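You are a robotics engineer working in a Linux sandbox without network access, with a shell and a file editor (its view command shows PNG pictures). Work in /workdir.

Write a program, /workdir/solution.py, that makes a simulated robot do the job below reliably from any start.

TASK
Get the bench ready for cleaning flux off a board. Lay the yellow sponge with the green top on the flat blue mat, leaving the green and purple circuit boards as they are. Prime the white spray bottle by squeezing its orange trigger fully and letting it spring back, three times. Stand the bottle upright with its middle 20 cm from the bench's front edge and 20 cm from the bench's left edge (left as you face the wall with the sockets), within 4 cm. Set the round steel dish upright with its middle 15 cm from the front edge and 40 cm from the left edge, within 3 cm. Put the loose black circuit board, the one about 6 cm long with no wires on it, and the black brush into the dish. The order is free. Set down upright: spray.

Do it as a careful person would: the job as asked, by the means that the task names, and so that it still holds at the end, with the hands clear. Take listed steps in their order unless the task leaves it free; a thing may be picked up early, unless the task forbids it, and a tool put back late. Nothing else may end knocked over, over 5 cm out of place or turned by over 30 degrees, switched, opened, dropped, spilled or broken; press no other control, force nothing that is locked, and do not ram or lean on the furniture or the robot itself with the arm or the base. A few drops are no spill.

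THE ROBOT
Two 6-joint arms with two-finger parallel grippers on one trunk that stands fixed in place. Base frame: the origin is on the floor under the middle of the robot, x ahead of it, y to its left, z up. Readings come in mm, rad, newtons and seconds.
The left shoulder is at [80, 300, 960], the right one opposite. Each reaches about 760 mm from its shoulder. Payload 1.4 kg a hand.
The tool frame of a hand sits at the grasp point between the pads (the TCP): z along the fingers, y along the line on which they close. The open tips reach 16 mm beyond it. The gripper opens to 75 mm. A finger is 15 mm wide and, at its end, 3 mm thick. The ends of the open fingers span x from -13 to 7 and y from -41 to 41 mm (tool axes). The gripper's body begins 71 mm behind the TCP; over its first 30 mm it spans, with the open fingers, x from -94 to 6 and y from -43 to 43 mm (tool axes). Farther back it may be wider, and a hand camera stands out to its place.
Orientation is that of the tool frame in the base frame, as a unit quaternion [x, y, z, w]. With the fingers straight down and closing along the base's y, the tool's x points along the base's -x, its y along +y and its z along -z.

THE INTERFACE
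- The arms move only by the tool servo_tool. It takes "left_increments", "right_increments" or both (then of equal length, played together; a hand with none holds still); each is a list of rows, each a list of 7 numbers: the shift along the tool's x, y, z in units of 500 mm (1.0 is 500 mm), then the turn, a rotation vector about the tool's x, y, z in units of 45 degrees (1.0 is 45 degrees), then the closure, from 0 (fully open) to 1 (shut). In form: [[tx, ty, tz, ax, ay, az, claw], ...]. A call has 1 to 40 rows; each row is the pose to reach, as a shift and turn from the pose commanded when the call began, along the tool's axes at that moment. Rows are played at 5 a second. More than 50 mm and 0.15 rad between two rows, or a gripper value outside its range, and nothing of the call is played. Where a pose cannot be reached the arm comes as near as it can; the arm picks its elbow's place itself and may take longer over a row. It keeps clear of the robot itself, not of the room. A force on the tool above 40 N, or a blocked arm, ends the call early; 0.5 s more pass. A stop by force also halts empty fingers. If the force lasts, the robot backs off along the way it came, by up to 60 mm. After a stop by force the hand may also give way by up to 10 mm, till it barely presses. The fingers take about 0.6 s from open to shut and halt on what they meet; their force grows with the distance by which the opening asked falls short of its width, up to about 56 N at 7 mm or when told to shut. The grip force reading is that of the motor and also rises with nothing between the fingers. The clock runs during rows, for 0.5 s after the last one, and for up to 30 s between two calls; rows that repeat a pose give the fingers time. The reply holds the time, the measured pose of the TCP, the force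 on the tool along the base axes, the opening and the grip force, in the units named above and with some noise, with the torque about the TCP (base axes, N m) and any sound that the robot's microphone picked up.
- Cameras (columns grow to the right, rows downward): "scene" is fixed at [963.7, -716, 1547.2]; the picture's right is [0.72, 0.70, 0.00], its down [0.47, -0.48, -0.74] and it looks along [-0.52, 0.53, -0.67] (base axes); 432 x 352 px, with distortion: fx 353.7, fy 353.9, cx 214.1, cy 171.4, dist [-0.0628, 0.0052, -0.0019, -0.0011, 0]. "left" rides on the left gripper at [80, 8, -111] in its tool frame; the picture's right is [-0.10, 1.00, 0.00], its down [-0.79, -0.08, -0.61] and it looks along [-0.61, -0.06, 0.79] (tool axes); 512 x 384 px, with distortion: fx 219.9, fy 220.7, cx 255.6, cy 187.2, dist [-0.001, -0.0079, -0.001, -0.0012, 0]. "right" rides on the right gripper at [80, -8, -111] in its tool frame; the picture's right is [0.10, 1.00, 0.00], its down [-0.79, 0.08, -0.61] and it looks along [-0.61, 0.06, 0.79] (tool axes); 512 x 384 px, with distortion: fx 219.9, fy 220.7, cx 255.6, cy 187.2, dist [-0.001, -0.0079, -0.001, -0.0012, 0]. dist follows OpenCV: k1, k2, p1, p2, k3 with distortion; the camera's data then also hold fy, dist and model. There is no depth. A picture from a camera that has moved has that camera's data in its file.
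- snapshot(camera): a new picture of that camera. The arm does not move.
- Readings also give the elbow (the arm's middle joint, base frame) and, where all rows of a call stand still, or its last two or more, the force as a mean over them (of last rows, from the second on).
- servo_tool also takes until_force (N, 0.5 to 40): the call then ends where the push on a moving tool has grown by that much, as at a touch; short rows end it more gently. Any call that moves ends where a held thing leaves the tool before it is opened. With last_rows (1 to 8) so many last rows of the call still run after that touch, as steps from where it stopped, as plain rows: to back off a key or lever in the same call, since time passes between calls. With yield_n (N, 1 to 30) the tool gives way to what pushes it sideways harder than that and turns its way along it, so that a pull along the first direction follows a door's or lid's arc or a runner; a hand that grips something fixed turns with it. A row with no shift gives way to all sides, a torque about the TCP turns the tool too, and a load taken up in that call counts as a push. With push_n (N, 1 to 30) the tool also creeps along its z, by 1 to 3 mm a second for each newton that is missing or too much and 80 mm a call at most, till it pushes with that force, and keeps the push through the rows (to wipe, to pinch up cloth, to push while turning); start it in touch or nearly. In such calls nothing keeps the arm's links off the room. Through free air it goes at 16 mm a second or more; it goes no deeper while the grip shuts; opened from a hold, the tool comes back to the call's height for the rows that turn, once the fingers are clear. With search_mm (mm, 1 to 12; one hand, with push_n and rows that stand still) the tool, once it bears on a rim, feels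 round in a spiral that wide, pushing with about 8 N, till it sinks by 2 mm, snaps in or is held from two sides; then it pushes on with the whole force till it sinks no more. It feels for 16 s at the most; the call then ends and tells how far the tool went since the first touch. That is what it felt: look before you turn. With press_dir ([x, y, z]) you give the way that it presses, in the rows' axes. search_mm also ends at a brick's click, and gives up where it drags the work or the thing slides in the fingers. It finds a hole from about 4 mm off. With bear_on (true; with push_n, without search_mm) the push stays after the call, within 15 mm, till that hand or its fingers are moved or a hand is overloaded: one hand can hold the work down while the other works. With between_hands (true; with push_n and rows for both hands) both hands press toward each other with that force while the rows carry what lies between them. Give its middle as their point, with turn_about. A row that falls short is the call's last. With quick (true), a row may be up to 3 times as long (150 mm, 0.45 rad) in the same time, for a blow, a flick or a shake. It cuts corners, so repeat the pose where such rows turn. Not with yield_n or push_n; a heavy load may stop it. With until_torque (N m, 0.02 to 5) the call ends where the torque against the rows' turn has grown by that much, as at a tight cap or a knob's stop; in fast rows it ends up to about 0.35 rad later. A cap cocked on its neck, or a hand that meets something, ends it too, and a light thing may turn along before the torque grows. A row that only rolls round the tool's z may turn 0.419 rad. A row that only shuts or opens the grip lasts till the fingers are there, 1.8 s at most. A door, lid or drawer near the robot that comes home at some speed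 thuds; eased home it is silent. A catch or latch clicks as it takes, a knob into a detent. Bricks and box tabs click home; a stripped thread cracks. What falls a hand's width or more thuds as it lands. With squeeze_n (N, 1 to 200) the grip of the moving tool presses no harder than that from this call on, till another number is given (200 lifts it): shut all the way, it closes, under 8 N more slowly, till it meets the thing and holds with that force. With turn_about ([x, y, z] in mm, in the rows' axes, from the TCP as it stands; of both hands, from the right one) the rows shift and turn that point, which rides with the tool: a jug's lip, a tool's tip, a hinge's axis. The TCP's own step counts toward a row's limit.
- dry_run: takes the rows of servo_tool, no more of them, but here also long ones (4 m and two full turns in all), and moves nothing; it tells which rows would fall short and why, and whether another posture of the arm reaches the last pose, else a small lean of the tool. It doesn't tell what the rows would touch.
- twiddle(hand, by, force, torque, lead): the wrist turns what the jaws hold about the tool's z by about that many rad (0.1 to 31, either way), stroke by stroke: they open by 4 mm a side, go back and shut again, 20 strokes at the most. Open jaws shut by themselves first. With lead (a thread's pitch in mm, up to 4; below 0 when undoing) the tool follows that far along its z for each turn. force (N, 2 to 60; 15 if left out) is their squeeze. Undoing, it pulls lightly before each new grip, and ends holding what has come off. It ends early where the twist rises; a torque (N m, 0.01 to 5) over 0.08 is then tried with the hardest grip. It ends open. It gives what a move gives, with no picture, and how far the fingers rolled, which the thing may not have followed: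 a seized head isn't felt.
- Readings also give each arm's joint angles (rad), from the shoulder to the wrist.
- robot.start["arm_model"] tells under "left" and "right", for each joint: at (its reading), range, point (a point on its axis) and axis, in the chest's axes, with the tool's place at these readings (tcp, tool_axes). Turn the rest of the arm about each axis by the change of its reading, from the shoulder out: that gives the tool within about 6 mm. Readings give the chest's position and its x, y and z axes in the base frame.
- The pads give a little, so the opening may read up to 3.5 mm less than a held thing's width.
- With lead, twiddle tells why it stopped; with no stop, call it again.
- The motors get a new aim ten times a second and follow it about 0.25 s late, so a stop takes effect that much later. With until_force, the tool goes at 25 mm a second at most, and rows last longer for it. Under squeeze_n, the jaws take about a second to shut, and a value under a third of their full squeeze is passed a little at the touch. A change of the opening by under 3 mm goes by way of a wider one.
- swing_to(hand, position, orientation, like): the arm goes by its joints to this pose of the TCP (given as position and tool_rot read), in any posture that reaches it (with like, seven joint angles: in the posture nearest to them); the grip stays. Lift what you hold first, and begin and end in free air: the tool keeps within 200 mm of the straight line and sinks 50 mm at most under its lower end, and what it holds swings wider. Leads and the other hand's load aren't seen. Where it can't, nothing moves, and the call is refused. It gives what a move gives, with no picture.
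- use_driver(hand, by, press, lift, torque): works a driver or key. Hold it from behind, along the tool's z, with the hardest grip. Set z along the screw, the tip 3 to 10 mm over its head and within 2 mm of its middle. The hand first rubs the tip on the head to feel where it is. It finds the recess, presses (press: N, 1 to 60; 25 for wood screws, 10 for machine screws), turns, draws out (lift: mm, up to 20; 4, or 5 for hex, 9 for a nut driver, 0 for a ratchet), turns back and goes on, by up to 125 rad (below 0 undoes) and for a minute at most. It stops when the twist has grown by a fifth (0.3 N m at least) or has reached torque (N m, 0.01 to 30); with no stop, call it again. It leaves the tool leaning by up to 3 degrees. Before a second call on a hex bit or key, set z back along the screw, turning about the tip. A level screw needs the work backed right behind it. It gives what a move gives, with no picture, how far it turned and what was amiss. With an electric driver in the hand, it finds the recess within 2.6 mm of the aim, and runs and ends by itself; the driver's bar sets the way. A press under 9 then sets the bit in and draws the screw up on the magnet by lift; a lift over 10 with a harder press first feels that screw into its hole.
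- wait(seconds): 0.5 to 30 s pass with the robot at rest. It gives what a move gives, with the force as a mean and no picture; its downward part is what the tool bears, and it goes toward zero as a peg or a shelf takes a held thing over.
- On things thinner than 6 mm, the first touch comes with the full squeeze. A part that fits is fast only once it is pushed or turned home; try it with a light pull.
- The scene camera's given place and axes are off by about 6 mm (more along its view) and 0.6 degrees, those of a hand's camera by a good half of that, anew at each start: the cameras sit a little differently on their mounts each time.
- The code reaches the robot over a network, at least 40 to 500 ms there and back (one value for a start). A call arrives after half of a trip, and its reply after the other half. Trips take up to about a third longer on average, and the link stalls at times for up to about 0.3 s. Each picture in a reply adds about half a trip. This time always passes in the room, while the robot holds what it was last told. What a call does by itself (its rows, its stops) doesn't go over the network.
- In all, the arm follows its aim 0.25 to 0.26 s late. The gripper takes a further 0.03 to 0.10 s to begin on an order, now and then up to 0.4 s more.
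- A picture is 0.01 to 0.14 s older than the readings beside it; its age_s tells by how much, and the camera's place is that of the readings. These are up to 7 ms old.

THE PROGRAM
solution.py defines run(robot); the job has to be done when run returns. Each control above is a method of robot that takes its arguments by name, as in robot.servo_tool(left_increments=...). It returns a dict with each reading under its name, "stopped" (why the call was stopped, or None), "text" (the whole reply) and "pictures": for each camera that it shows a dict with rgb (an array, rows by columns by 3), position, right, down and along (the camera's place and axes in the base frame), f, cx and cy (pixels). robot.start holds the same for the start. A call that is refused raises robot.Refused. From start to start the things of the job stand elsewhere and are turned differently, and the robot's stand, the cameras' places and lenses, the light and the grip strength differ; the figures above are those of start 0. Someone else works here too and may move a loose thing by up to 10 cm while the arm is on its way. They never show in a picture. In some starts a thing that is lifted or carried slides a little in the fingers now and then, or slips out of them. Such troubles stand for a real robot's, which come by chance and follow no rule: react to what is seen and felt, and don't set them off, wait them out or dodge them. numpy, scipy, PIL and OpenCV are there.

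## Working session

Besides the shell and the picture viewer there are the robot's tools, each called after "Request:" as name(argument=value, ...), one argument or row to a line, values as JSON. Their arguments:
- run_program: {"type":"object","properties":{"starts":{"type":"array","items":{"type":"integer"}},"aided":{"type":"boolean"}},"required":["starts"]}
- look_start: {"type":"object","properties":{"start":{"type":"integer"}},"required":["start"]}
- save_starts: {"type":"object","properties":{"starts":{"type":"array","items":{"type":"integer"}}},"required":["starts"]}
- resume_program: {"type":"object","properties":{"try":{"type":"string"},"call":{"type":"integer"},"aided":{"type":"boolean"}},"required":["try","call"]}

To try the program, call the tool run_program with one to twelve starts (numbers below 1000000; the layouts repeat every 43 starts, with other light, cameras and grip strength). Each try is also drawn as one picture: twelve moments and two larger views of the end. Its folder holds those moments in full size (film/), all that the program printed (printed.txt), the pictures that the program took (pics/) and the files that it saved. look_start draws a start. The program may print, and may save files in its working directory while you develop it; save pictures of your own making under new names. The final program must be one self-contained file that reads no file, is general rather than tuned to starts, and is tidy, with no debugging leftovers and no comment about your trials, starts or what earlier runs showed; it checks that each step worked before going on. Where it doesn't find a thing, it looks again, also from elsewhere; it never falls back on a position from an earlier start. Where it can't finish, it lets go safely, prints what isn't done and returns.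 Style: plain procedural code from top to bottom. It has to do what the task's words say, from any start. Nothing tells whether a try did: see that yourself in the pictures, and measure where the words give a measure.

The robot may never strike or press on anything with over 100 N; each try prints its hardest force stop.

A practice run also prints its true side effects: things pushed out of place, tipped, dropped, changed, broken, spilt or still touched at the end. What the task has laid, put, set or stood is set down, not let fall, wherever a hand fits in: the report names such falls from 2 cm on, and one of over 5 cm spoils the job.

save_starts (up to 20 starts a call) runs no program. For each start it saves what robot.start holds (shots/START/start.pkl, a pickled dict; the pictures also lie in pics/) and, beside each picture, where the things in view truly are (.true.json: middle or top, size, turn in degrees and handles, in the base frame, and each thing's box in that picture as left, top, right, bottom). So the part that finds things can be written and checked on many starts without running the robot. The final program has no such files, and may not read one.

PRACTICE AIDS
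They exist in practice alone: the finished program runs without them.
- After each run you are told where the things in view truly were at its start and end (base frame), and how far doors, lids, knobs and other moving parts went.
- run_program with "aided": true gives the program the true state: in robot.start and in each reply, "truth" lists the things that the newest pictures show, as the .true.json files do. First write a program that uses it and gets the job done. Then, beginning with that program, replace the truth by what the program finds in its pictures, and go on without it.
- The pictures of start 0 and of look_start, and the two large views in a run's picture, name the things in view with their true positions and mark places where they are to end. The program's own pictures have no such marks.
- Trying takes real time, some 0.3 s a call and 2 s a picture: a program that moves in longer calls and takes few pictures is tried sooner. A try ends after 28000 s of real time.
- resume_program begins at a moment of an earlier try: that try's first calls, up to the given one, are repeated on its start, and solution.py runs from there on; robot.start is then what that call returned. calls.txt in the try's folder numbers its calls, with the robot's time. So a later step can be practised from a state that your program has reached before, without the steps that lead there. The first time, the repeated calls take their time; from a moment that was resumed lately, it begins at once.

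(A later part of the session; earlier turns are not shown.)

Request:
run_program(
  starts=[6076,6077,6078,6079,6081,6082,6083,6084,6086,6088,6090,6092],
)

```text
start 6076: the program ran to its end; ended at 484 s after 224 calls; force stops 0; side effects: none; picture: runs/048_start6076/film.png
truly, at the start (base frame, mm): sponge middle [500.0, 179.0, 816.0]; blue heat-proof board middle [725.0, 80.0, 802.0], turned -90.0 degrees; flux remover spray middle [468.0, 309.0, 912.0], turned -59.0 degrees; flux remover spray trigger middle [452.0, 336.0, 980.0], turned to -0.0 degrees (shut 0.0, open 20.0); bench left corner top [550.0, 170.0, 800.0], turned -90.0 degrees; parts dish middle [443.0, -110.0, 821.0], turned -102.0 degrees; spare controller board middle [612.0, -262.0, 806.0], turned -46.0 degrees; flux brush middle [610.0, -403.0, 805.0], turned -115.0 degrees
truly, at the end (base frame, mm): sponge middle [706.0, 191.0, 820.0]; blue heat-proof board middle [726.0, 80.0, 802.0], turned -90.0 degrees; flux remover spray middle [567.0, 217.0, 912.0], turned -52.0 degrees; flux remover spray trigger middle [548.0, 241.0, 980.0], turned to -0.0 degrees (shut 0.0, open 20.0); bench left corner top [550.0, 170.0, 800.0], turned -90.0 degrees; parts dish middle [529.0, 9.0, 821.0], turned -98.0 degrees; spare controller board middle [553.0, -16.0, 820.0], turned 30.0 degrees; flux brush middle [531.0, 8.0, 838.0], turned -141.0 degrees
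truly, parts that move: flux remover spray trigger turns from 0 (shut) to 20 (open) degrees: -0 at the start, -0 to 20 on the way, -0 at the end; station heat dial turns from -80 (shut) to 80 (open) degrees: -80 at the start, -80 to -80 on the way, -80 at the end
All done.

start 6077: the program ran to its end; ended at 553 s after 247 calls; force stops 0; side effects: none; picture: runs/048_start6077/film.png
truly, at the start (base frame, mm): sponge middle [361.0, 132.0, 816.0]; blue heat-proof board middle [675.0, 80.0, 802.0], turned -90.0 degrees; flux remover spray middle [437.0, 303.0, 912.0], turned -91.0 degrees; flux remover spray trigger middle [437.0, 334.0, 980.0], turned to -0.0 degrees (shut 0.0, open 20.0); bench left corner top [500.0, 170.0, 800.0], turned -90.0 degrees; parts dish middle [412.0, -134.0, 821.0], turned -129.0 degrees; spare controller board middle [579.0, -154.0, 806.0], turned 119.0 degrees; flux brush middle [512.0, -404.0, 805.0], turned 88.0 degrees; M3 screw middle [665.0, -214.0, 803.0], turned -160.0 degrees; black shrink sleeve middle [745.0, -220.0, 802.0], turned 10.0 degrees; red shrink sleeve middle [770.0, -180.0, 802.0], turned -25.0 degrees; purple pasted board middle [665.0, 15.0, 806.0], turned -98.0 degrees
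truly, at the end (base frame, mm): sponge middle [656.0, 188.0, 820.0]; blue heat-proof board middle [675.0, 80.0, 802.0], turned -90.0 degrees; flux remover spray middle [519.0, 221.0, 912.0], turned -80.0 degrees; flux remover spray trigger middle [514.0, 251.0, 980.0], turned to -0.0 degrees (shut 0.0, open 20.0); bench left corner top [500.0, 170.0, 800.0], turned -90.0 degrees; parts dish middle [486.0, 12.0, 821.0], turned -125.0 degrees; spare controller board middle [463.0, 25.0, 820.0], turned 60.0 degrees; flux brush middle [485.0, 13.0, 838.0], turned 60.0 degrees
truly, parts that move: flux remover spray trigger turns from 0 (shut) to 20 (open) degrees: -0 at the start, -0 to 20 on the way, -0 at the end; station heat dial turns from -80 (shut) to 80 (open) degrees: -80 at the start, -80 to -80 on the way, -80 at the end; station power key slides from 0 (shut) to 2 (open) mm: -0 at the start, -0 to -0 on the way, -0 at the end
All done.

start 6078: the program ran to its end; ended at 470 s after 214 calls; force stops 0; side effects: none; picture: runs/048_start6078/film.png
truly, at the start (base frame, mm): sponge middle [428.0, 201.0, 816.0]; blue heat-proof board middle [725.0, 80.0, 802.0], turned -90.0 degrees; flux remover spray middle [422.0, 340.0, 912.0], turned -114.0 degrees; flux remover spray trigger middle [435.0, 368.0, 980.0], turned to -0.0 degrees (shut 0.0, open 20.0); bench left corner top [550.0, 170.0, 800.0], turned -90.0 degrees; parts dish middle [442.0, -300.0, 821.0], turned 169.0 degrees; spare controller board middle [640.0, -160.0, 806.0], turned 55.0 degrees; flux brush middle [629.0, -356.0, 805.0], turned 81.0 degrees; black shrink sleeve middle [795.0, -220.0, 802.0], turned 10.0 degrees
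truly, at the end (base frame, mm): sponge middle [700.0, 194.0, 820.0]; blue heat-proof board middle [725.0, 80.0, 802.0], turned -90.0 degrees; flux remover spray middle [579.0, 210.0, 912.0], turned 109.0 degrees; flux remover spray trigger middle [589.0, 181.0, 980.0], turned to -0.0 degrees (shut 0.0, open 20.0); bench left corner top [550.0, 170.0, 800.0], turned -90.0 degrees; parts dish middle [527.0, 4.0, 821.0], turned 174.0 degrees; spare controller board middle [509.0, 30.0, 820.0], turned 40.0 degrees; flux brush middle [529.0, 4.0, 838.0], turned 40.0 degrees
truly, parts that move: flux remover spray trigger turns from 0 (shut) to 20 (open) degrees: -0 at the start, -0 to 20 on the way, -0 at the end; station heat dial turns from -80 (shut) to 80 (open) degrees: -80 at the start, -80 to -80 on the way, -80 at the end
All done.

start 6079: the program ran to its end; ended at 545 s after 251 calls; force stops 0; side effects: none; picture: runs/048_start6079/film.png
truly, at the start (base frame, mm): sponge middle [539.0, 37.0, 816.0]; blue heat-proof board middle [733.0, 65.0, 802.0], turned 87.0 degrees; flux remover spray middle [486.0, 291.0, 912.0], turned -178.0 degrees; flux remover spray trigger middle [516.0, 292.0, 980.0], turned to -0.0 degrees (shut 0.0, open 20.0); bench left corner top [550.0, 170.0, 800.0], turned -90.0 degrees; parts dish middle [478.0, -280.0, 821.0], turned -85.0 degrees; spare controller board middle [645.0, -326.0, 806.0], turned -174.0 degrees; flux brush middle [586.0, -378.0, 805.0], turned 95.0 degrees
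truly, at the end (base frame, mm): sponge middle [709.0, -47.0, 820.0]; blue heat-proof board middle [733.0, 65.0, 802.0], turned 87.0 degrees; flux remover spray middle [573.0, 210.0, 912.0], turned 111.0 degrees; flux remover spray trigger middle [584.0, 181.0, 980.0], turned to -0.0 degrees (shut 0.0, open 20.0); bench left corner top [550.0, 170.0, 800.0], turned -90.0 degrees; parts dish middle [528.0, 12.0, 821.0], turned -79.0 degrees; spare controller board middle [547.0, -12.0, 820.0], turned -150.0 degrees; flux brush middle [528.0, 13.0, 838.0], turned -150.0 degrees
truly, parts that move: flux remover spray trigger turns from 0 (shut) to 20 (open) degrees: -0 at the start, -0 to 20 on the way, -0 at the end; station heat dial turns from -80 (shut) to 80 (open) degrees: -80 at the start, -80 to -80 on the way, -80 at the end
All done.

start 6081: the program ran to its end; ended at 521 s after 244 calls; force stops 0; side effects: none; picture: runs/048_start6081/film.png
truly, at the start (base frame, mm): sponge middle [529.0, -13.0, 816.0]; blue heat-proof board middle [721.0, -18.0, 802.0], turned 92.0 degrees; flux remover spray middle [507.0, 229.0, 912.0], turned -94.0 degrees; flux remover spray trigger middle [509.0, 260.0, 980.0], turned to -0.0 degrees (shut 0.0, open 20.0); bench left corner top [550.0, 120.0, 800.0], turned -90.0 degrees; parts dish middle [504.0, -197.0, 821.0], turned -133.0 degrees; spare controller board middle [643.0, -220.0, 806.0], turned -74.0 degrees; flux brush middle [543.0, -428.0, 805.0], turned -179.0 degrees
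truly, at the end (base frame, mm): sponge middle [666.0, 19.0, 820.0]; blue heat-proof board middle [721.0, -18.0, 802.0], turned 92.0 degrees; flux remover spray middle [576.0, 152.0, 912.0], turned -22.0 degrees; flux remover spray trigger middle [548.0, 163.0, 980.0], turned to -0.0 degrees (shut 0.0, open 20.0); bench left corner top [550.0, 120.0, 800.0], turned -90.0 degrees; parts dish middle [526.0, -42.0, 821.0], turned -131.0 degrees; spare controller board middle [503.0, -20.0, 820.0], turned -130.0 degrees; flux brush middle [536.0, -36.0, 831.0], turned -139.0 degrees
truly, parts that move: flux remover spray trigger turns from 0 (shut) to 20 (open) degrees: -0 at the start, -0 to 20 on the way, -0 at the end; station heat dial turns from -80 (shut) to 80 (open) degrees: -80 at the start, -80 to -80 on the way, -80 at the end
All done.

start 6082: the program ran to its end; ended at 464 s after 216 calls; force stops 0; side effects: none; picture: runs/048_start6082/film.png
truly, at the start (base frame, mm): sponge middle [459.0, 142.0, 816.0]; blue heat-proof board middle [725.0, 80.0, 802.0], turned -90.0 degrees; flux remover spray middle [626.0, 357.0, 912.0], turned -16.0 degrees; flux remover spray trigger middle [596.0, 366.0, 980.0], turned to -0.0 degrees (shut 0.0, open 20.0); bench left corner top [550.0, 170.0, 800.0], turned -90.0 degrees; parts dish middle [432.0, -116.0, 821.0], turned 93.0 degrees; spare controller board middle [633.0, -191.0, 806.0], turned 81.0 degrees; flux brush middle [414.0, -287.0, 805.0], turned -89.0 degrees; black shrink sleeve middle [795.0, -220.0, 802.0], turned 10.0 degrees; red shrink sleeve middle [820.0, -180.0, 802.0], turned -25.0 degrees
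truly, at the end (base frame, mm): sponge middle [702.0, 188.0, 820.0]; blue heat-proof board middle [725.0, 80.0, 802.0], turned -90.0 degrees; flux remover spray middle [570.0, 192.0, 912.0], turned 38.0 degrees; flux remover spray trigger middle [546.0, 173.0, 980.0], turned to -0.0 degrees (shut 0.0, open 20.0); bench left corner top [550.0, 170.0, 800.0], turned -90.0 degrees; parts dish middle [533.0, 7.0, 821.0], turned 104.0 degrees; spare controller board middle [507.0, 15.0, 820.0], turned 70.0 degrees; flux brush middle [529.0, 2.0, 831.0], turned -110.0 degrees
truly, parts that move: flux remover spray trigger turns from 0 (shut) to 20 (open) degrees: -0 at the start, -0 to 20 on the way, -0 at the end; station heat dial turns from -80 (shut) to 80 (open) degrees: -80 at the start, -80 to -80 on the way, -80 at the end; station power key slides from 0 (shut) to 2 (open) mm: -0 at the start, -0 to -0 on the way, -0 at the end
All done.

start 6083: the program ran to its end; ended at 469 s after 213 calls; force stops 0; side effects: none; picture: runs/048_start6083/film.png
truly, at the start (base frame, mm): sponge middle [310.0, 76.0, 816.0]; blue heat-proof board middle [625.0, 80.0, 802.0], turned -90.0 degrees; flux remover spray middle [472.0, 349.0, 912.0], turned -62.0 degrees; flux remover spray trigger middle [458.0, 376.0, 980.0], turned to -0.0 degrees (shut 0.0, open 20.0); bench left corner top [450.0, 170.0, 800.0], turned -90.0 degrees; parts dish middle [415.0, -97.0, 821.0], turned -5.0 degrees; spare controller board middle [545.0, -117.0, 806.0], turned -78.0 degrees; flux brush middle [356.0, -261.0, 805.0], turned -49.0 degrees; M3 screw middle [615.0, -214.0, 803.0], turned -160.0 degrees; black shrink sleeve middle [695.0, -220.0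, 802.0], turned 10.0 degrees; red shrink sleeve middle [720.0, -180.0, 802.0], turned -25.0 degrees; purple pasted board middle [615.0, 15.0, 806.0], turned -98.0 degrees; motor driver board middle [786.0, -473.0, 804.0], turned -12.0 degrees; solder reel middle [750.0, -61.0, 814.0], turned -90.0 degrees; green power board middle [625.0, 120.0, 809.0], turned -84.0 degrees; black wire spool middle [800.0, -135.0, 814.0], turned -65.0 degrees
truly, at the end (base frame, mm): sponge middle [601.0, 191.0, 820.0]; blue heat-proof board middle [625.0, 80.0, 802.0], turned -90.0 degrees; flux remover spray middle [470.0, 218.0, 912.0], turned -67.0 degrees; flux remover spray trigger middle [458.0, 247.0, 980.0], turned to -0.0 degrees (shut 0.0, open 20.0); bench left corner top [450.0, 170.0, 800.0], turned -90.0 degrees; parts dish middle [435.0, 10.0, 821.0], turned 3.0 degrees; spare controller board middle [456.0, -15.0, 820.0], turned -141.0 degrees; flux brush middle [435.0, 11.0, 836.0], turned 28.0 degrees
truly, parts that move: flux remover spray trigger turns from 0 (shut) to 20 (open) degrees: -0 at the start, -0 to 20 on the way, -0 at the end; station heat dial turns from -80 (shut) to 80 (open) degrees: -80 at the start, -80 to -80 on the way, -80 at the end; hot plate power key slides from 0 (shut) to 2 (open) mm: -0 at the start, -0 to -0 on the way, -0 at the end; station power key slides from 0 (shut) to 2 (open) mm: -0 at the start, -0 to -0 on the way, -0 at the end
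All done.

start 6084: the program ran to its end; ended at 491 s after 223 calls; force stops 0; side effects: none; picture: runs/048_start6084/film.png
truly, at the start (base frame, mm): sponge middle [463.0, 115.0, 816.0]; blue heat-proof board middle [625.0, 80.0, 802.0], turned -90.0 degrees; flux remover spray middle [436.0, 331.0, 912.0], turned 160.0 degrees; flux remover spray trigger middle [465.0, 321.0, 980.0], turned to -0.0 degrees (shut 0.0, open 20.0); bench left corner top [450.0, 170.0, 800.0], turned -90.0 degrees; parts dish middle [370.0, -77.0, 821.0], turned 147.0 degrees; spare controller board middle [555.0, -261.0, 806.0], turned 7.0 degrees; flux brush middle [515.0, -440.0, 805.0], turned -93.0 degrees; M3 screw middle [615.0, -214.0, 803.0], turned -160.0 degrees; black shrink sleeve middle [695.0, -220.0, 802.0], turned 10.0 degrees; red shrink sleeve middle [720.0, -180.0, 802.0], turned -25.0 degrees; purple pasted board middle [615.0, 15.0, 806.0], turned -98.0 degrees; solder reel middle [750.0, -61.0, 814.0], turned -90.0 degrees; black wire spool middle [800.0, -135.0, 814.0], turned -65.0 degrees
truly, at the end (base frame, mm): sponge middle [606.0, 190.0, 820.0]; blue heat-proof board middle [625.0, 80.0, 802.0], turned -90.0 degrees; flux remover spray middle [471.0, 205.0, 912.0], turned 93.0 degrees; flux remover spray trigger middle [473.0, 175.0, 980.0], turned to -0.0 degrees (shut 0.0, open 20.0); bench left corner top [450.0, 170.0, 800.0], turned -90.0 degrees; parts dish middle [433.0, 9.0, 821.0], turned 154.0 degrees; spare controller board middle [419.0, 37.0, 820.0], turned 40.0 degrees; flux brush middle [432.0, 9.0, 838.0], turned -141.0 degrees
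truly, parts that move: flux remover spray trigger turns from 0 (shut) to 20 (open) degrees: -0 at the start, -0 to 20 on the way, -0 at the end; station power key slides from 0 (shut) to 2 (open) mm: -0 at the start, -0 to -0 on the way, -0 at the end; station heat dial turns from -80 (shut) to 80 (open) degrees: -80 at the start, -80 to -80 on the way, -80 at the end
All done.

start 6086: the program ran to its end; ended at 458 s after 208 calls; force stops 0; side effects: none; picture: runs/048_start6086/film.png
truly, at the start (base frame, mm): sponge middle [479.0, -6.0, 816.0]; blue heat-proof board middle [675.0, -20.0, 802.0], turned -90.0 degrees; flux remover spray middle [595.0, 251.0, 912.0], turned -107.0 degrees; flux remover spray trigger middle [604.0, 280.0, 980.0], turned to -0.0 degrees (shut 0.0, open 20.0); bench left corner top [500.0, 70.0, 800.0], turned -90.0 degrees; parts dish middle [436.0, -167.0, 821.0], turned -86.0 degrees; spare controller board middle [548.0, -404.0, 806.0], turned -165.0 degrees; flux brush middle [509.0, -312.0, 805.0], turned -137.0 degrees; iron cord middle [755.0, 252.0, 806.0]; green power board middle [675.0, 20.0, 809.0], turned -84.0 degrees
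truly, at the end (base frame, mm): sponge middle [647.0, 89.0, 820.0]; blue heat-proof board middle [675.0, -20.0, 802.0], turned -90.0 degrees; flux remover spray middle [532.0, 96.0, 912.0], turned -141.0 degrees; flux remover spray trigger middle [556.0, 115.0, 980.0], turned to -0.0 degrees (shut 0.0, open 20.0); bench left corner top [500.0, 70.0, 800.0], turned -90.0 degrees; parts dish middle [481.0, -89.0, 821.0], turned -84.0 degrees; spare controller board middle [474.0, -62.0, 820.0], turned -162.0 degrees; flux brush middle [480.0, -89.0, 836.0], turned -160.0 degrees
truly, parts that move: flux remover spray trigger turns from 0 (shut) to 20 (open) degrees: -0 at the start, -0 to 20 on the way, -0 at the end; station heat dial turns from -80 (shut) to 80 (open) degrees: -80 at the start, -80 to -80 on the way, -80 at the end; station power key slides from 0 (shut) to 2 (open) mm: -0 at the start, -0 to -0 on the way, -0 at the end
All done.

start 6088: the program ran to its end; ended at 529 s after 245 calls; force stops 0; side effects: none; picture: runs/048_start6088/film.png
truly, at the start (base frame, mm): sponge middle [454.0, 152.0, 816.0]; blue heat-proof board middle [675.0, 80.0, 802.0], turned -90.0 degrees; flux remover spray middle [445.0, 258.0, 912.0], turned 174.0 degrees; flux remover spray trigger middle [476.0, 255.0, 980.0], turned to -0.0 degrees (shut 0.0, open 20.0); bench left corner top [500.0, 170.0, 800.0], turned -90.0 degrees; parts dish middle [457.0, -128.0, 821.0], turned -78.0 degrees; spare controller board middle [606.0, -256.0, 806.0], turned 78.0 degrees; flux brush middle [569.0, -416.0, 805.0], turned 81.0 degrees
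truly, at the end (base frame, mm): sponge middle [657.0, 189.0, 820.0]; blue heat-proof board middle [675.0, 80.0, 802.0], turned -90.0 degrees; flux remover spray middle [531.0, 213.0, 912.0], turned 111.0 degrees; flux remover spray trigger middle [541.0, 184.0, 980.0], turned to -0.0 degrees (shut 0.0, open 20.0); bench left corner top [500.0, 170.0, 800.0], turned -90.0 degrees; parts dish middle [480.0, 8.0, 821.0], turned -68.0 degrees; spare controller board middle [458.0, 24.0, 820.0], turned 61.0 degrees; flux brush middle [481.0, 6.0, 838.0], turned -130.0 degrees
truly, parts that move: flux remover spray trigger turns from 0 (shut) to 20 (open) degrees: -0 at the start, -0 to 20 on the way, -0 at the end; station heat dial turns from -80 (shut) to 80 (open) degrees: -80 at the start, -80 to -80 on the way, -80 at the end; station power key slides from 0 (shut) to 2 (open) mm: -0 at the start, -0 to -0 on the way, -0 at the end
All done.

start 6090: the program ran to its end; ended at 531 s after 239 calls; force stops 0; side effects: none; picture: runs/048_start6090/film.png
truly, at the start (base frame, mm): sponge middle [409.0, 88.0, 816.0]; blue heat-proof board middle [675.0, 130.0, 802.0], turned -90.0 degrees; flux remover spray middle [472.0, 406.0, 912.0], turned -13.0 degrees; flux remover spray trigger middle [442.0, 413.0, 980.0], turned to -0.0 degrees (shut 0.0, open 20.0); bench left corner top [500.0, 220.0, 800.0], turned -90.0 degrees; parts dish middle [394.0, -236.0, 821.0], turned -11.0 degrees; spare controller board middle [569.0, -161.0, 806.0], turned -93.0 degrees; flux brush middle [444.0, -415.0, 805.0], turned 39.0 degrees; black shrink sleeve middle [745.0, -170.0, 802.0], turned 10.0 degrees; red shrink sleeve middle [770.0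, -130.0, 802.0], turned -25.0 degrees
truly, at the end (base frame, mm): sponge middle [656.0, 239.0, 820.0]; blue heat-proof board middle [675.0, 130.0, 802.0], turned -90.0 degrees; flux remover spray middle [528.0, 254.0, 912.0], turned -24.0 degrees; flux remover spray trigger middle [500.0, 266.0, 980.0], turned to -0.0 degrees (shut 0.0, open 20.0); bench left corner top [500.0, 220.0, 800.0], turned -90.0 degrees; parts dish middle [487.0, 60.0, 821.0], turned -1.0 degrees; spare controller board middle [472.0, 90.0, 820.0], turned -140.0 degrees; flux brush middle [487.0, 61.0, 838.0], turned 40.0 degrees
truly, parts that move: flux remover spray trigger turns from 0 (shut) to 20 (open) degrees: -0 at the start, -0 to 20 on the way, -0 at the end; station heat dial turns from -80 (shut) to 80 (open) degrees: -80 at the start, -80 to -80 on the way, -80 at the end
All done.

start 6092: the program ran to its end; ended at 449 s after 212 calls; force stops 0; side effects: none; picture: runs/048_start6092/film.png
truly, at the start (base frame, mm): sponge middle [451.0, 87.0, 816.0]; blue heat-proof board middle [725.0, 80.0, 802.0], turned -90.0 degrees; flux remover spray middle [525.0, 348.0, 912.0], turned -118.0 degrees; flux remover spray trigger middle [539.0, 375.0, 980.0], turned to -0.0 degrees (shut 0.0, open 20.0); bench left corner top [550.0, 170.0, 800.0], turned -90.0 degrees; parts dish middle [456.0, -115.0, 821.0], turned -54.0 degrees; spare controller board middle [610.0, -277.0, 806.0], turned -112.0 degrees; flux brush middle [433.0, -410.0, 805.0], turned -104.0 degrees; M3 screw middle [715.0, -214.0, 803.0], turned -160.0 degrees; black shrink sleeve middle [795.0, -220.0, 802.0], turned 10.0 degrees; red shrink sleeve middle [820.0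, -180.0, 802.0], turned -25.0 degrees
truly, at the end (base frame, mm): sponge middle [709.0, 192.0, 820.0]; blue heat-proof board middle [725.0, 80.0, 802.0], turned -90.0 degrees; flux remover spray middle [578.0, 203.0, 912.0], turned 112.0 degrees; flux remover spray trigger middle [589.0, 175.0, 980.0], turned to -0.0 degrees (shut 0.0, open 20.0); bench left corner top [550.0, 170.0, 800.0], turned -90.0 degrees; parts dish middle [538.0, 10.0, 821.0], turned -48.0 degrees; spare controller board middle [525.0, 41.0, 820.0], turned -140.0 degrees; flux brush middle [537.0, 10.0, 838.0], turned -140.0 degrees
truly, parts that move: flux remover spray trigger turns from 0 (shut) to 20 (open) degrees: -0 at the start, -0 to 20 on the way, -0 at the end; station heat dial turns from -80 (shut) to 80 (open) degrees: -80 at the start, -80 to -80 on the way, -80 at the end
All done.
```

```bash
cd /workdir; ls runs/048_start6076/film | tail -4; python3 - <<'P'
import cv2,glob,numpy as np
ims=[]
for d in sorted(glob.glob('runs/048_start*')):
    f=sorted(glob.glob(d+'/pics/*scene.png'))[-1]
    im=cv2.imread(f)
    hsv=cv2.cvtColor(im,cv2.COLOR_BGR2HSV);m=((hsv[...,0]>92)&(hsv[...,0]<112)&(hsv[...,1]>60)).astype(np.uint8)
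    n,l,s,c=cv2.connectedComponentsWithStats(m);k=1+s[1:,4].argmax();x,y=c[k].astype(int)
    im=cv2.copyMakeBorder(im,150,150,150,150,0)[y+150-105:y+150+55,x+150-110:x+150+90]
    im=cv2.resize(im,(400,320),interpolation=cv2.INTER_CUBIC);cv2.putText(im,d[-4:],(5,18),0,0.6,(0,0,255),2);ims.append(im)
cv2.imwrite('dev/a.png',np.vstack([np.hstack(ims[k:k+4]) for k in range(0,12,4)]))
P
```

```text
08_272s.png
09_347s.png
10_398s.png
11_484s.png
```

View /workdir/dev/a.png

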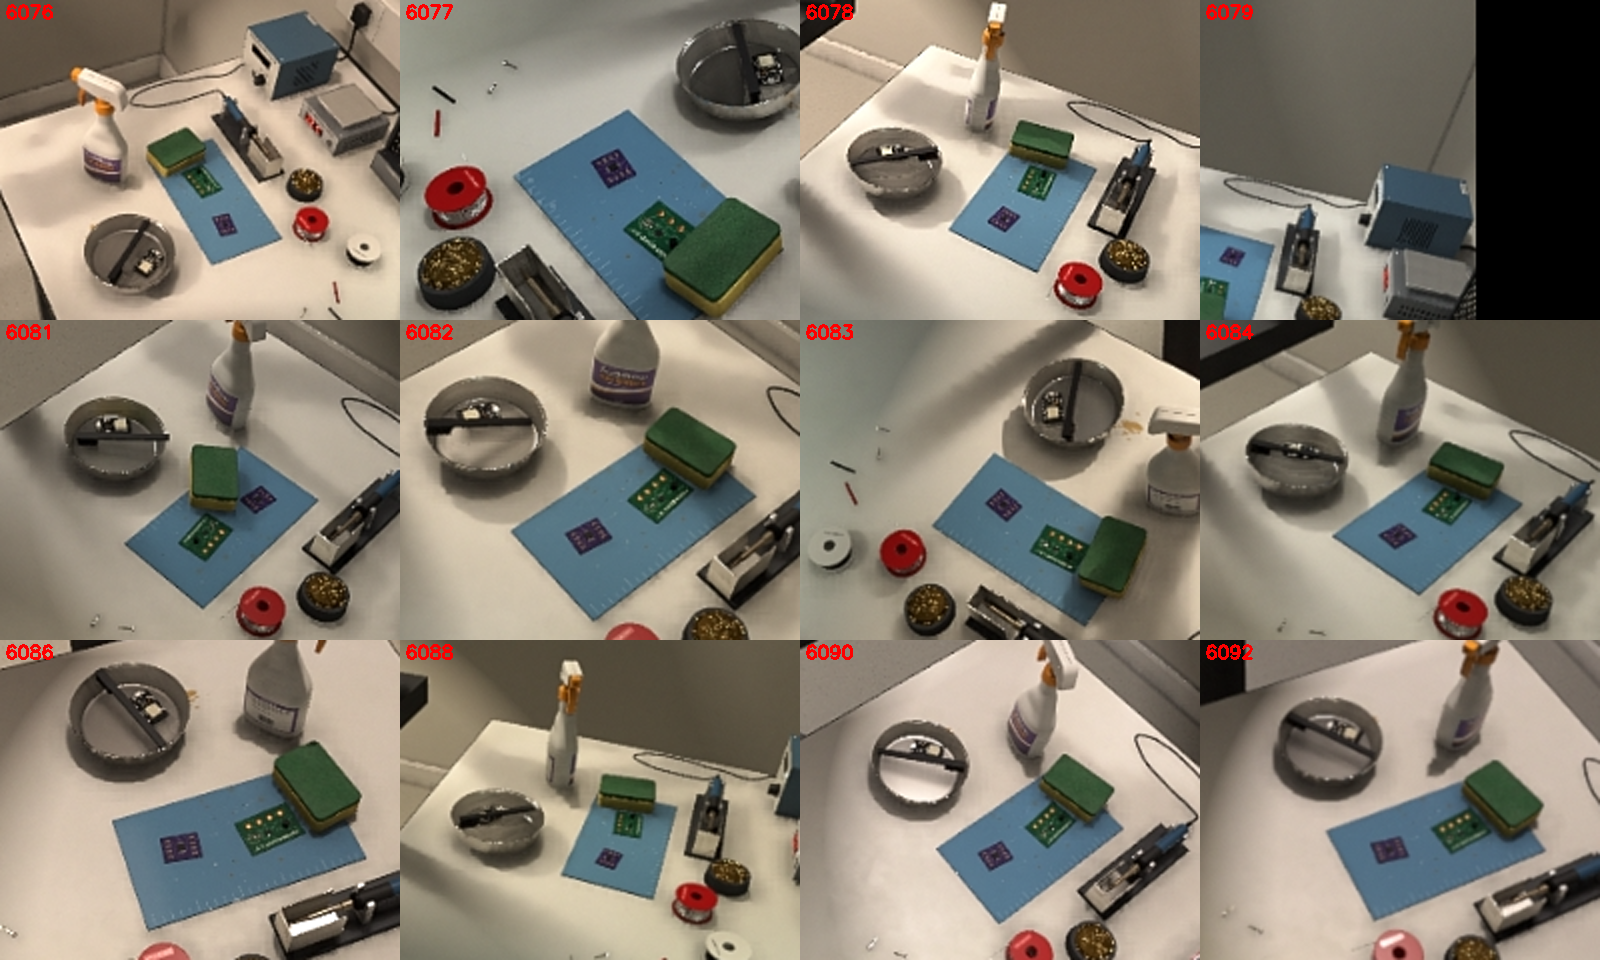

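Request:
run_program(
  starts=[6068,6069,6080,6085,6087,6089,6091,6093,6094,6095,6096,6097],
)

```text
start 6068: the program ran to its end; ended at 460 s after 227 calls; force stops 0; side effects: none; picture: runs/049_start6068/film.png
truly, at the start (base frame, mm): sponge middle [544.0, 121.0, 816.0]; blue heat-proof board middle [725.0, 80.0, 802.0], turned -90.0 degrees; flux remover spray middle [623.0, 321.0, 912.0], turned -111.0 degrees; flux remover spray trigger middle [634.0, 350.0, 980.0], turned to -0.0 degrees (shut 0.0, open 20.0); bench left corner top [550.0, 170.0, 800.0], turned -90.0 degrees; parts dish middle [432.0, -316.0, 821.0], turned 91.0 degrees; spare controller board middle [584.0, -117.0, 806.0], turned 81.0 degrees; flux brush middle [576.0, -426.0, 805.0], turned 73.0 degrees
truly, at the end (base frame, mm): sponge middle [708.0, 192.0, 820.0]; blue heat-proof board middle [725.0, 80.0, 802.0], turned -90.0 degrees; flux remover spray middle [580.0, 205.0, 912.0], turned -120.0 degrees; flux remover spray trigger middle [595.0, 232.0, 980.0], turned to -0.0 degrees (shut 0.0, open 20.0); bench left corner top [550.0, 170.0, 800.0], turned -90.0 degrees; parts dish middle [526.0, 10.0, 821.0], turned 102.0 degrees; spare controller board middle [511.0, 40.0, 820.0], turned 40.0 degrees; flux brush middle [522.0, 13.0, 840.0], turned 49.0 degrees
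truly, parts that move: flux remover spray trigger turns from 0 (shut) to 20 (open) degrees: -0 at the start, -0 to 20 on the way, -0 at the end; station heat dial turns from -80 (shut) to 80 (open) degrees: -80 at the start, -80 to -80 on the way, -80 at the end; station power key slides from 0 (shut) to 2 (open) mm: -0 at the start, -0 to -0 on the way, -0 at the end
All done.

start 6069: the program ran to its end; ended at 527 s after 241 calls; force stops 0; side effects: none; picture: runs/049_start6069/film.png
truly, at the start (base frame, mm): sponge middle [369.0, -20.0, 816.0]; blue heat-proof board middle [675.0, 30.0, 802.0], turned -90.0 degrees; flux remover spray middle [486.0, 179.0, 912.0], turned 6.0 degrees; flux remover spray trigger middle [455.0, 176.0, 980.0], turned to -0.0 degrees (shut 0.0, open 20.0); bench left corner top [500.0, 120.0, 800.0], turned -90.0 degrees; parts dish middle [438.0, -185.0, 821.0], turned -177.0 degrees; spare controller board middle [613.0, -178.0, 806.0], turned 99.0 degrees; flux brush middle [580.0, -359.0, 805.0], turned 117.0 degrees
truly, at the end (base frame, mm): sponge middle [652.0, 139.0, 820.0]; blue heat-proof board middle [675.0, 30.0, 802.0], turned -90.0 degrees; flux remover spray middle [524.0, 160.0, 912.0], turned -36.0 degrees; flux remover spray trigger middle [499.0, 178.0, 980.0], turned to -0.0 degrees (shut 0.0, open 20.0); bench left corner top [500.0, 120.0, 800.0], turned -90.0 degrees; parts dish middle [480.0, -42.0, 821.0], turned -173.0 degrees; spare controller board middle [503.0, -67.0, 820.0], turned 38.0 degrees; flux brush middle [480.0, -42.0, 838.0], turned -140.0 degrees
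truly, parts that move: flux remover spray trigger turns from 0 (shut) to 20 (open) degrees: -0 at the start, -0 to 20 on the way, -0 at the end; station heat dial turns from -80 (shut) to 80 (open) degrees: -80 at the start, -80 to -80 on the way, -80 at the end; station power key slides from 0 (shut) to 2 (open) mm: -0 at the start, -0 to -0 on the way, -0 at the end
All done.

start 6080: the program ran to its end; ended at 526 s after 227 calls; force stops 0; side effects: none; picture: runs/049_start6080/film.png
truly, at the start (base frame, mm): sponge middle [533.0, 206.0, 816.0]; blue heat-proof board middle [725.0, 80.0, 802.0], turned -90.0 degrees; flux remover spray middle [419.0, 336.0, 912.0], turned -3.0 degrees; flux remover spray trigger middle [388.0, 338.0, 980.0], turned to -0.0 degrees (shut 0.0, open 20.0); bench left corner top [550.0, 170.0, 800.0], turned -90.0 degrees; parts dish middle [467.0, -82.0, 821.0], turned -105.0 degrees; spare controller board middle [653.0, -261.0, 806.0], turned 115.0 degrees; flux brush middle [427.0, -383.0, 805.0], turned -130.0 degrees; black shrink sleeve middle [795.0, -220.0, 802.0], turned 10.0 degrees; red shrink sleeve middle [820.0, -180.0, 802.0], turned -25.0 degrees
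truly, at the end (base frame, mm): sponge middle [705.0, 191.0, 820.0]; blue heat-proof board middle [725.0, 80.0, 802.0], turned -90.0 degrees; flux remover spray middle [575.0, 200.0, 912.0], turned -16.0 degrees; flux remover spray trigger middle [546.0, 209.0, 980.0], turned to -0.0 degrees (shut 0.0, open 20.0); bench left corner top [550.0, 170.0, 800.0], turned -90.0 degrees; parts dish middle [526.0, -5.0, 821.0], turned -109.0 degrees; spare controller board middle [499.0, 12.0, 820.0], turned 60.0 degrees; flux brush middle [525.0, -5.0, 838.0], turned -130.0 degrees
truly, parts that move: flux remover spray trigger turns from 0 (shut) to 20 (open) degrees: -0 at the start, -0 to 20 on the way, -0 at the end; station heat dial turns from -80 (shut) to 80 (open) degrees: -80 at the start, -80 to -80 on the way, -80 at the end; station power key slides from 0 (shut) to 2 (open) mm: -0 at the start, -0 to -0 on the way, -0 at the end
All done.

start 6085: the program ran to its end; ended at 511 s after 235 calls; force stops 0; side effects: none; picture: runs/049_start6085/film.png
truly, at the start (base frame, mm): sponge middle [557.0, -10.0, 816.0]; blue heat-proof board middle [731.0, 72.0, 802.0], turned 90.0 degrees; flux remover spray middle [588.0, 227.0, 912.0], turned 75.0 degrees; flux remover spray trigger middle [580.0, 197.0, 980.0], turned to -0.0 degrees (shut 0.0, open 20.0); bench left corner top [550.0, 120.0, 800.0], turned -90.0 degrees; parts dish middle [518.0, -238.0, 821.0], turned 47.0 degrees; spare controller board middle [711.0, -132.0, 806.0], turned -47.0 degrees; flux brush middle [452.0, -423.0, 805.0], turned 153.0 degrees
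truly, at the end (base frame, mm): sponge middle [716.0, -42.0, 820.0]; blue heat-proof board middle [731.0, 72.0, 802.0], turned 90.0 degrees; flux remover spray middle [577.0, 156.0, 912.0], turned 93.0 degrees; flux remover spray trigger middle [578.0, 125.0, 980.0], turned to -0.0 degrees (shut 0.0, open 20.0); bench left corner top [550.0, 120.0, 800.0], turned -90.0 degrees; parts dish middle [525.0, -44.0, 821.0], turned 53.0 degrees; spare controller board middle [520.0, -4.0, 820.0], turned 9.0 degrees; flux brush middle [524.0, -44.0, 838.0], turned 160.0 degrees
truly, parts that move: flux remover spray trigger turns from 0 (shut) to 20 (open) degrees: -0 at the start, -0 to 20 on the way, -0 at the end; station heat dial turns from -80 (shut) to 80 (open) degrees: -80 at the start, -80 to -80 on the way, -80 at the end; station power key slides from 0 (shut) to 2 (open) mm: -0 at the start, -0 to -0 on the way, -0 at the end
All done.

start 6087: the program ran to its end; ended at 555 s after 235 calls; force stops 0; side effects: none; picture: runs/049_start6087/film.png
truly, at the start (base frame, mm): sponge middle [546.0, 44.0, 816.0]; blue heat-proof board middle [725.0, -20.0, 802.0], turned -90.0 degrees; flux remover spray middle [567.0, 160.0, 912.0], turned -172.0 degrees; flux remover spray trigger middle [598.0, 164.0, 980.0], turned to -0.0 degrees (shut 0.0, open 20.0); bench left corner top [550.0, 70.0, 800.0], turned -90.0 degrees; parts dish middle [481.0, -225.0, 821.0], turned 22.0 degrees; spare controller board middle [625.0, -238.0, 806.0], turned 10.0 degrees; flux brush middle [568.0, -438.0, 805.0], turned -36.0 degrees
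truly, at the end (base frame, mm): sponge middle [696.0, 88.0, 820.0]; blue heat-proof board middle [725.0, -20.0, 802.0], turned -90.0 degrees; flux remover spray middle [575.0, 105.0, 912.0], turned 98.0 degrees; flux remover spray trigger middle [579.0, 75.0, 980.0], turned to -0.0 degrees (shut 0.0, open 20.0); bench left corner top [550.0, 70.0, 800.0], turned -90.0 degrees; parts dish middle [531.0, -92.0, 821.0], turned 31.0 degrees; spare controller board middle [524.0, -61.0, 820.0], turned 20.0 degrees; flux brush middle [532.0, -91.0, 838.0], turned 20.0 degrees
truly, parts that move: flux remover spray trigger turns from 0 (shut) to 20 (open) degrees: -0 at the start, -0 to 20 on the way, -0 at the end; station heat dial turns from -80 (shut) to 80 (open) degrees: -80 at the start, -80 to -80 on the way, -80 at the end; station power key slides from 0 (shut) to 2 (open) mm: -0 at the start, -0 to -0 on the way, -0 at the end
All done.

start 6089: the program ran to its end; ended at 543 s after 250 calls; force stops 0; side effects: none; picture: runs/049_start6089/film.png
truly, at the start (base frame, mm): sponge middle [519.0, 33.0, 816.0]; blue heat-proof board middle [675.0, 30.0, 802.0], turned -90.0 degrees; flux remover spray middle [552.0, 276.0, 912.0], turned -3.0 degrees; flux remover spray trigger middle [521.0, 278.0, 980.0], turned to -0.0 degrees (shut 0.0, open 20.0); bench left corner top [500.0, 120.0, 800.0], turned -90.0 degrees; parts dish middle [428.0, -168.0, 821.0], turned -57.0 degrees; spare controller board middle [576.0, -379.0, 806.0], turned 72.0 degrees; flux brush middle [442.0, -394.0, 805.0], turned 73.0 degrees
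truly, at the end (base frame, mm): sponge middle [703.0, -86.0, 820.0]; blue heat-proof board middle [675.0, 30.0, 802.0], turned -90.0 degrees; flux remover spray middle [524.0, 145.0, 912.0], turned 5.0 degrees; flux remover spray trigger middle [494.0, 143.0, 980.0], turned to -0.0 degrees (shut 0.0, open 20.0); bench left corner top [500.0, 120.0, 800.0], turned -90.0 degrees; parts dish middle [474.0, -49.0, 821.0], turned -58.0 degrees; spare controller board middle [490.0, -76.0, 820.0], turned 30.0 degrees; flux brush middle [475.0, -49.0, 838.0], turned 30.0 degrees
truly, parts that move: flux remover spray trigger turns from 0 (shut) to 20 (open) degrees: -0 at the start, -0 to 20 on the way, -0 at the end; hot plate power key slides from 0 (shut) to 2 (open) mm: -0 at the start, -0 to -0 on the way, -0 at the end; station heat dial turns from -80 (shut) to 80 (open) degrees: -80 at the start, -80 to -80 on the way, -80 at the end; station power key slides from 0 (shut) to 2 (open) mm: -0 at the start, -0 to -0 on the way, -0 at the end
All done.

start 6091: the program ran to its end; ended at 543 s after 249 calls; force stops 0; side effects: none; picture: runs/049_start6091/film.png
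truly, at the start (base frame, mm): sponge middle [401.0, 85.0, 816.0]; blue heat-proof board middle [675.0, 30.0, 802.0], turned -90.0 degrees; flux remover spray middle [417.0, 236.0, 912.0], turned 70.0 degrees; flux remover spray trigger middle [406.0, 207.0, 980.0], turned to -0.0 degrees (shut 0.0, open 20.0); bench left corner top [500.0, 120.0, 800.0], turned -90.0 degrees; parts dish middle [430.0, -217.0, 821.0], turned -168.0 degrees; spare controller board middle [569.0, -273.0, 806.0], turned 28.0 degrees; flux brush middle [548.0, -403.0, 805.0], turned 10.0 degrees
truly, at the end (base frame, mm): sponge middle [654.0, 137.0, 820.0]; blue heat-proof board middle [675.0, 30.0, 802.0], turned -90.0 degrees; flux remover spray middle [511.0, 151.0, 912.0], turned 0.0 degrees; flux remover spray trigger middle [480.0, 151.0, 980.0], turned to -0.0 degrees (shut 0.0, open 20.0); bench left corner top [500.0, 120.0, 800.0], turned -90.0 degrees; parts dish middle [480.0, -39.0, 821.0], turned -159.0 degrees; spare controller board middle [470.0, -8.0, 820.0], turned 31.0 degrees; flux brush middle [489.0, -30.0, 832.0], turned 24.0 degrees
truly, parts that move: flux remover spray trigger turns from 0 (shut) to 20 (open) degrees: -0 at the start, -0 to 20 on the way, -0 at the end; station heat dial turns from -80 (shut) to 80 (open) degrees: -80 at the start, -80 to -80 on the way, -80 at the end; station power key slides from 0 (shut) to 2 (open) mm: -0 at the start, -0 to -0 on the way, -0 at the end
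All done.

start 6093: the program ran to its end; ended at 468 s after 225 calls; force stops 0; side effects: none; picture: runs/049_start6093/film.png
truly, at the start (base frame, mm): sponge middle [573.0, 195.0, 816.0]; blue heat-proof board middle [725.0, 80.0, 802.0], turned -90.0 degrees; flux remover spray middle [461.0, 361.0, 912.0], turned 159.0 degrees; flux remover spray trigger middle [490.0, 350.0, 980.0], turned to -0.0 degrees (shut 0.0, open 20.0); bench left corner top [550.0, 170.0, 800.0], turned -90.0 degrees; parts dish middle [474.0, -152.0, 821.0], turned -87.0 degrees; spare controller board middle [631.0, -132.0, 806.0], turned 137.0 degrees; flux brush middle [610.0, -369.0, 805.0], turned -86.0 degrees
truly, at the end (base frame, mm): sponge middle [683.0, 189.0, 820.0]; blue heat-proof board middle [725.0, 80.0, 802.0], turned -90.0 degrees; flux remover spray middle [575.0, 208.0, 912.0], turned 110.0 degrees; flux remover spray trigger middle [585.0, 180.0, 980.0], turned to -0.0 degrees (shut 0.0, open 20.0); bench left corner top [550.0, 170.0, 800.0], turned -90.0 degrees; parts dish middle [533.0, 10.0, 821.0], turned -74.0 degrees; spare controller board middle [511.0, 25.0, 820.0], turned 59.0 degrees; flux brush middle [534.0, 10.0, 838.0], turned 59.0 degrees
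truly, parts that move: flux remover spray trigger turns from 0 (shut) to 20 (open) degrees: -0 at the start, -0 to 20 on the way, -0 at the end; station heat dial turns from -80 (shut) to 80 (open) degrees: -80 at the start, -80 to -80 on the way, -80 at the end
All done.

start 6094: the program ran to its end; ended at 451 s after 217 calls; force stops 0; side effects: none; picture: runs/049_start6094/film.png
truly, at the start (base frame, mm): sponge middle [426.0, 202.0, 816.0]; blue heat-proof board middle [725.0, 80.0, 802.0], turned -90.0 degrees; flux remover spray middle [595.0, 268.0, 912.0], turned -166.0 degrees; flux remover spray trigger middle [625.0, 275.0, 980.0], turned to -0.0 degrees (shut 0.0, open 20.0); bench left corner top [550.0, 170.0, 800.0], turned -90.0 degrees; parts dish middle [485.0, -158.0, 821.0], turned 176.0 degrees; spare controller board middle [582.0, -285.0, 806.0], turned -145.0 degrees; flux brush middle [459.0, -400.0, 805.0], turned 50.0 degrees
truly, at the end (base frame, mm): sponge middle [701.0, 188.0, 820.0]; blue heat-proof board middle [725.0, 80.0, 802.0], turned -90.0 degrees; flux remover spray middle [582.0, 202.0, 912.0], turned -129.0 degrees; flux remover spray trigger middle [602.0, 226.0, 980.0], turned to -0.0 degrees (shut 0.0, open 20.0); bench left corner top [550.0, 170.0, 800.0], turned -90.0 degrees; parts dish middle [531.0, 7.0, 821.0], turned 177.0 degrees; spare controller board middle [551.0, -18.0, 820.0], turned -150.0 degrees; flux brush middle [531.0, 8.0, 838.0], turned 31.0 degrees
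truly, parts that move: flux remover spray trigger turns from 0 (shut) to 20 (open) degrees: -0 at the start, -0 to 20 on the way, -0 at the end; station heat dial turns from -80 (shut) to 80 (open) degrees: -80 at the start, -80 to -80 on the way, -80 at the end; station power key slides from 0 (shut) to 2 (open) mm: -0 at the start, -0 to -0 on the way, -0 at the end
All done.

start 6095: the program ran to its end; ended at 510 s after 218 calls; force stops 0; side effects: none; picture: runs/049_start6095/film.png
truly, at the start (base frame, mm): sponge middle [378.0, 185.0, 816.0]; blue heat-proof board middle [675.0, 80.0, 802.0], turned -90.0 degrees; flux remover spray middle [487.0, 352.0, 912.0], turned -155.0 degrees; flux remover spray trigger middle [514.0, 365.0, 980.0], turned to -0.0 degrees (shut 0.0, open 20.0); bench left corner top [500.0, 170.0, 800.0], turned -90.0 degrees; parts dish middle [399.0, -101.0, 821.0], turned -113.0 degrees; spare controller board middle [655.0, -117.0, 806.0], turned -158.0 degrees; flux brush middle [536.0, -314.0, 805.0], turned 7.0 degrees; M3 screw middle [665.0, -214.0, 803.0], turned -160.0 degrees; black shrink sleeve middle [745.0, -220.0, 802.0], turned 10.0 degrees; red shrink sleeve middle [770.0, -180.0, 802.0], turned -25.0 degrees; purple pasted board middle [665.0, 15.0, 806.0], turned -98.0 degrees
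truly, at the end (base frame, mm): sponge middle [653.0, 189.0, 820.0]; blue heat-proof board middle [675.0, 80.0, 802.0], turned -90.0 degrees; flux remover spray middle [530.0, 204.0, 912.0], turned 114.0 degrees; flux remover spray trigger middle [542.0, 176.0, 980.0], turned to -0.0 degrees (shut 0.0, open 20.0); bench left corner top [500.0, 170.0, 800.0], turned -90.0 degrees; parts dish middle [486.0, 9.0, 821.0], turned -114.0 degrees; spare controller board middle [501.0, -18.0, 820.0], turned -150.0 degrees; flux brush middle [490.0, 12.0, 831.0], turned 16.0 degrees
truly, parts that move: flux remover spray trigger turns from 0 (shut) to 20 (open) degrees: -0 at the start, -0 to 20 on the way, -0 at the end; station heat dial turns from -80 (shut) to 80 (open) degrees: -80 at the start, -80 to -80 on the way, -80 at the end
All done.

start 6096: the program ran to its end; ended at 476 s after 216 calls; force stops 0; side effects: none; picture: runs/049_start6096/film.png
truly, at the start (base frame, mm): sponge middle [384.0, 119.0, 816.0]; blue heat-proof board middle [675.0, -60.0, 802.0], turned 92.0 degrees; flux remover spray middle [564.0, 208.0, 912.0], turned 136.0 degrees; flux remover spray trigger middle [586.0, 187.0, 980.0], turned to -0.0 degrees (shut 0.0, open 20.0); bench left corner top [500.0, 70.0, 800.0], turned -90.0 degrees; parts dish middle [469.0, -169.0, 821.0], turned 161.0 degrees; spare controller board middle [677.0, -215.0, 806.0], turned 17.0 degrees; flux brush middle [511.0, -464.0, 805.0], turned -157.0 degrees
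truly, at the end (base frame, mm): sponge middle [624.0, -3.0, 820.0]; blue heat-proof board middle [675.0, -60.0, 802.0], turned 92.0 degrees; flux remover spray middle [534.0, 108.0, 912.0], turned -140.0 degrees; flux remover spray trigger middle [557.0, 127.0, 980.0], turned to -0.0 degrees (shut 0.0, open 20.0); bench left corner top [500.0, 70.0, 800.0], turned -90.0 degrees; parts dish middle [475.0, -95.0, 821.0], turned 158.0 degrees; spare controller board middle [465.0, -64.0, 820.0], turned 20.0 degrees; flux brush middle [475.0, -96.0, 838.0], turned -160.0 degrees
truly, parts that move: flux remover spray trigger turns from 0 (shut) to 20 (open) degrees: -0 at the start, -0 to 20 on the way, -0 at the end; station heat dial turns from -80 (shut) to 80 (open) degrees: -80 at the start, -80 to -80 on the way, -80 at the end; hot plate power key slides from 0 (shut) to 2 (open) mm: -0 at the start, -0 to -0 on the way, -0 at the end; station power key slides from 0 (shut) to 2 (open) mm: -0 at the start, -0 to -0 on the way, -0 at the end
All done.

start 6097: the program ran to its end; ended at 516 s after 235 calls; force stops 0; side effects: none; picture: runs/049_start6097/film.png
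truly, at the start (base frame, mm): sponge middle [438.0, 246.0, 816.0]; blue heat-proof board middle [699.0, -3.0, 802.0], turned -85.0 degrees; flux remover spray middle [621.0, 230.0, 912.0], turned 120.0 degrees; flux remover spray trigger middle [637.0, 203.0, 980.0], turned to -0.0 degrees (shut 0.0, open 20.0); bench left corner top [550.0, 170.0, 800.0], turned -90.0 degrees; parts dish middle [500.0, -200.0, 821.0], turned -90.0 degrees; spare controller board middle [653.0, -303.0, 806.0], turned 179.0 degrees; flux brush middle [584.0, -462.0, 805.0], turned 120.0 degrees
truly, at the end (base frame, mm): sponge middle [669.0, 101.0, 820.0]; blue heat-proof board middle [699.0, -3.0, 802.0], turned -85.0 degrees; flux remover spray middle [582.0, 209.0, 912.0], turned -129.0 degrees; flux remover spray trigger middle [601.0, 232.0, 980.0], turned to -0.0 degrees (shut 0.0, open 20.0); bench left corner top [550.0, 170.0, 800.0], turned -90.0 degrees; parts dish middle [526.0, 8.0, 821.0], turned -86.0 degrees; spare controller board middle [543.0, -19.0, 820.0], turned -151.0 degrees; flux brush middle [526.0, 8.0, 836.0], turned -164.0 degrees
truly, parts that move: flux remover spray trigger turns from 0 (shut) to 20 (open) degrees: -0 at the start, -0 to 20 on the way, -0 at the end; station heat dial turns from -80 (shut) to 80 (open) degrees: -80 at the start, -80 to -80 on the way, -80 at the end
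All done.
```

```bash
cd /workdir; cmp solution.py dev/solution_v3.py && echo same; cat > dev/ends.py <<'P'
import cv2,glob,sys,numpy as np
ims=[]
for d in sorted(glob.glob(f'/workdir/runs/{int(sys.argv[1]):03d}_start*')):
    im=cv2.imread(sorted(glob.glob(d+'/pics/*scene.png'))[-1])
    cv2.putText(im,d.split('start')[-1],(5,18),0,0.6,(0,0,255),2);ims.append(im)
while len(ims)%4: ims.append(ims[0]*0)
cv2.imwrite('/workdir/dev/a.png',np.vstack([np.hstack(ims[k:k+4]) for k in range(0,len(ims),4)]))
P
python3 dev/ends.py 49
```

```text
same
```

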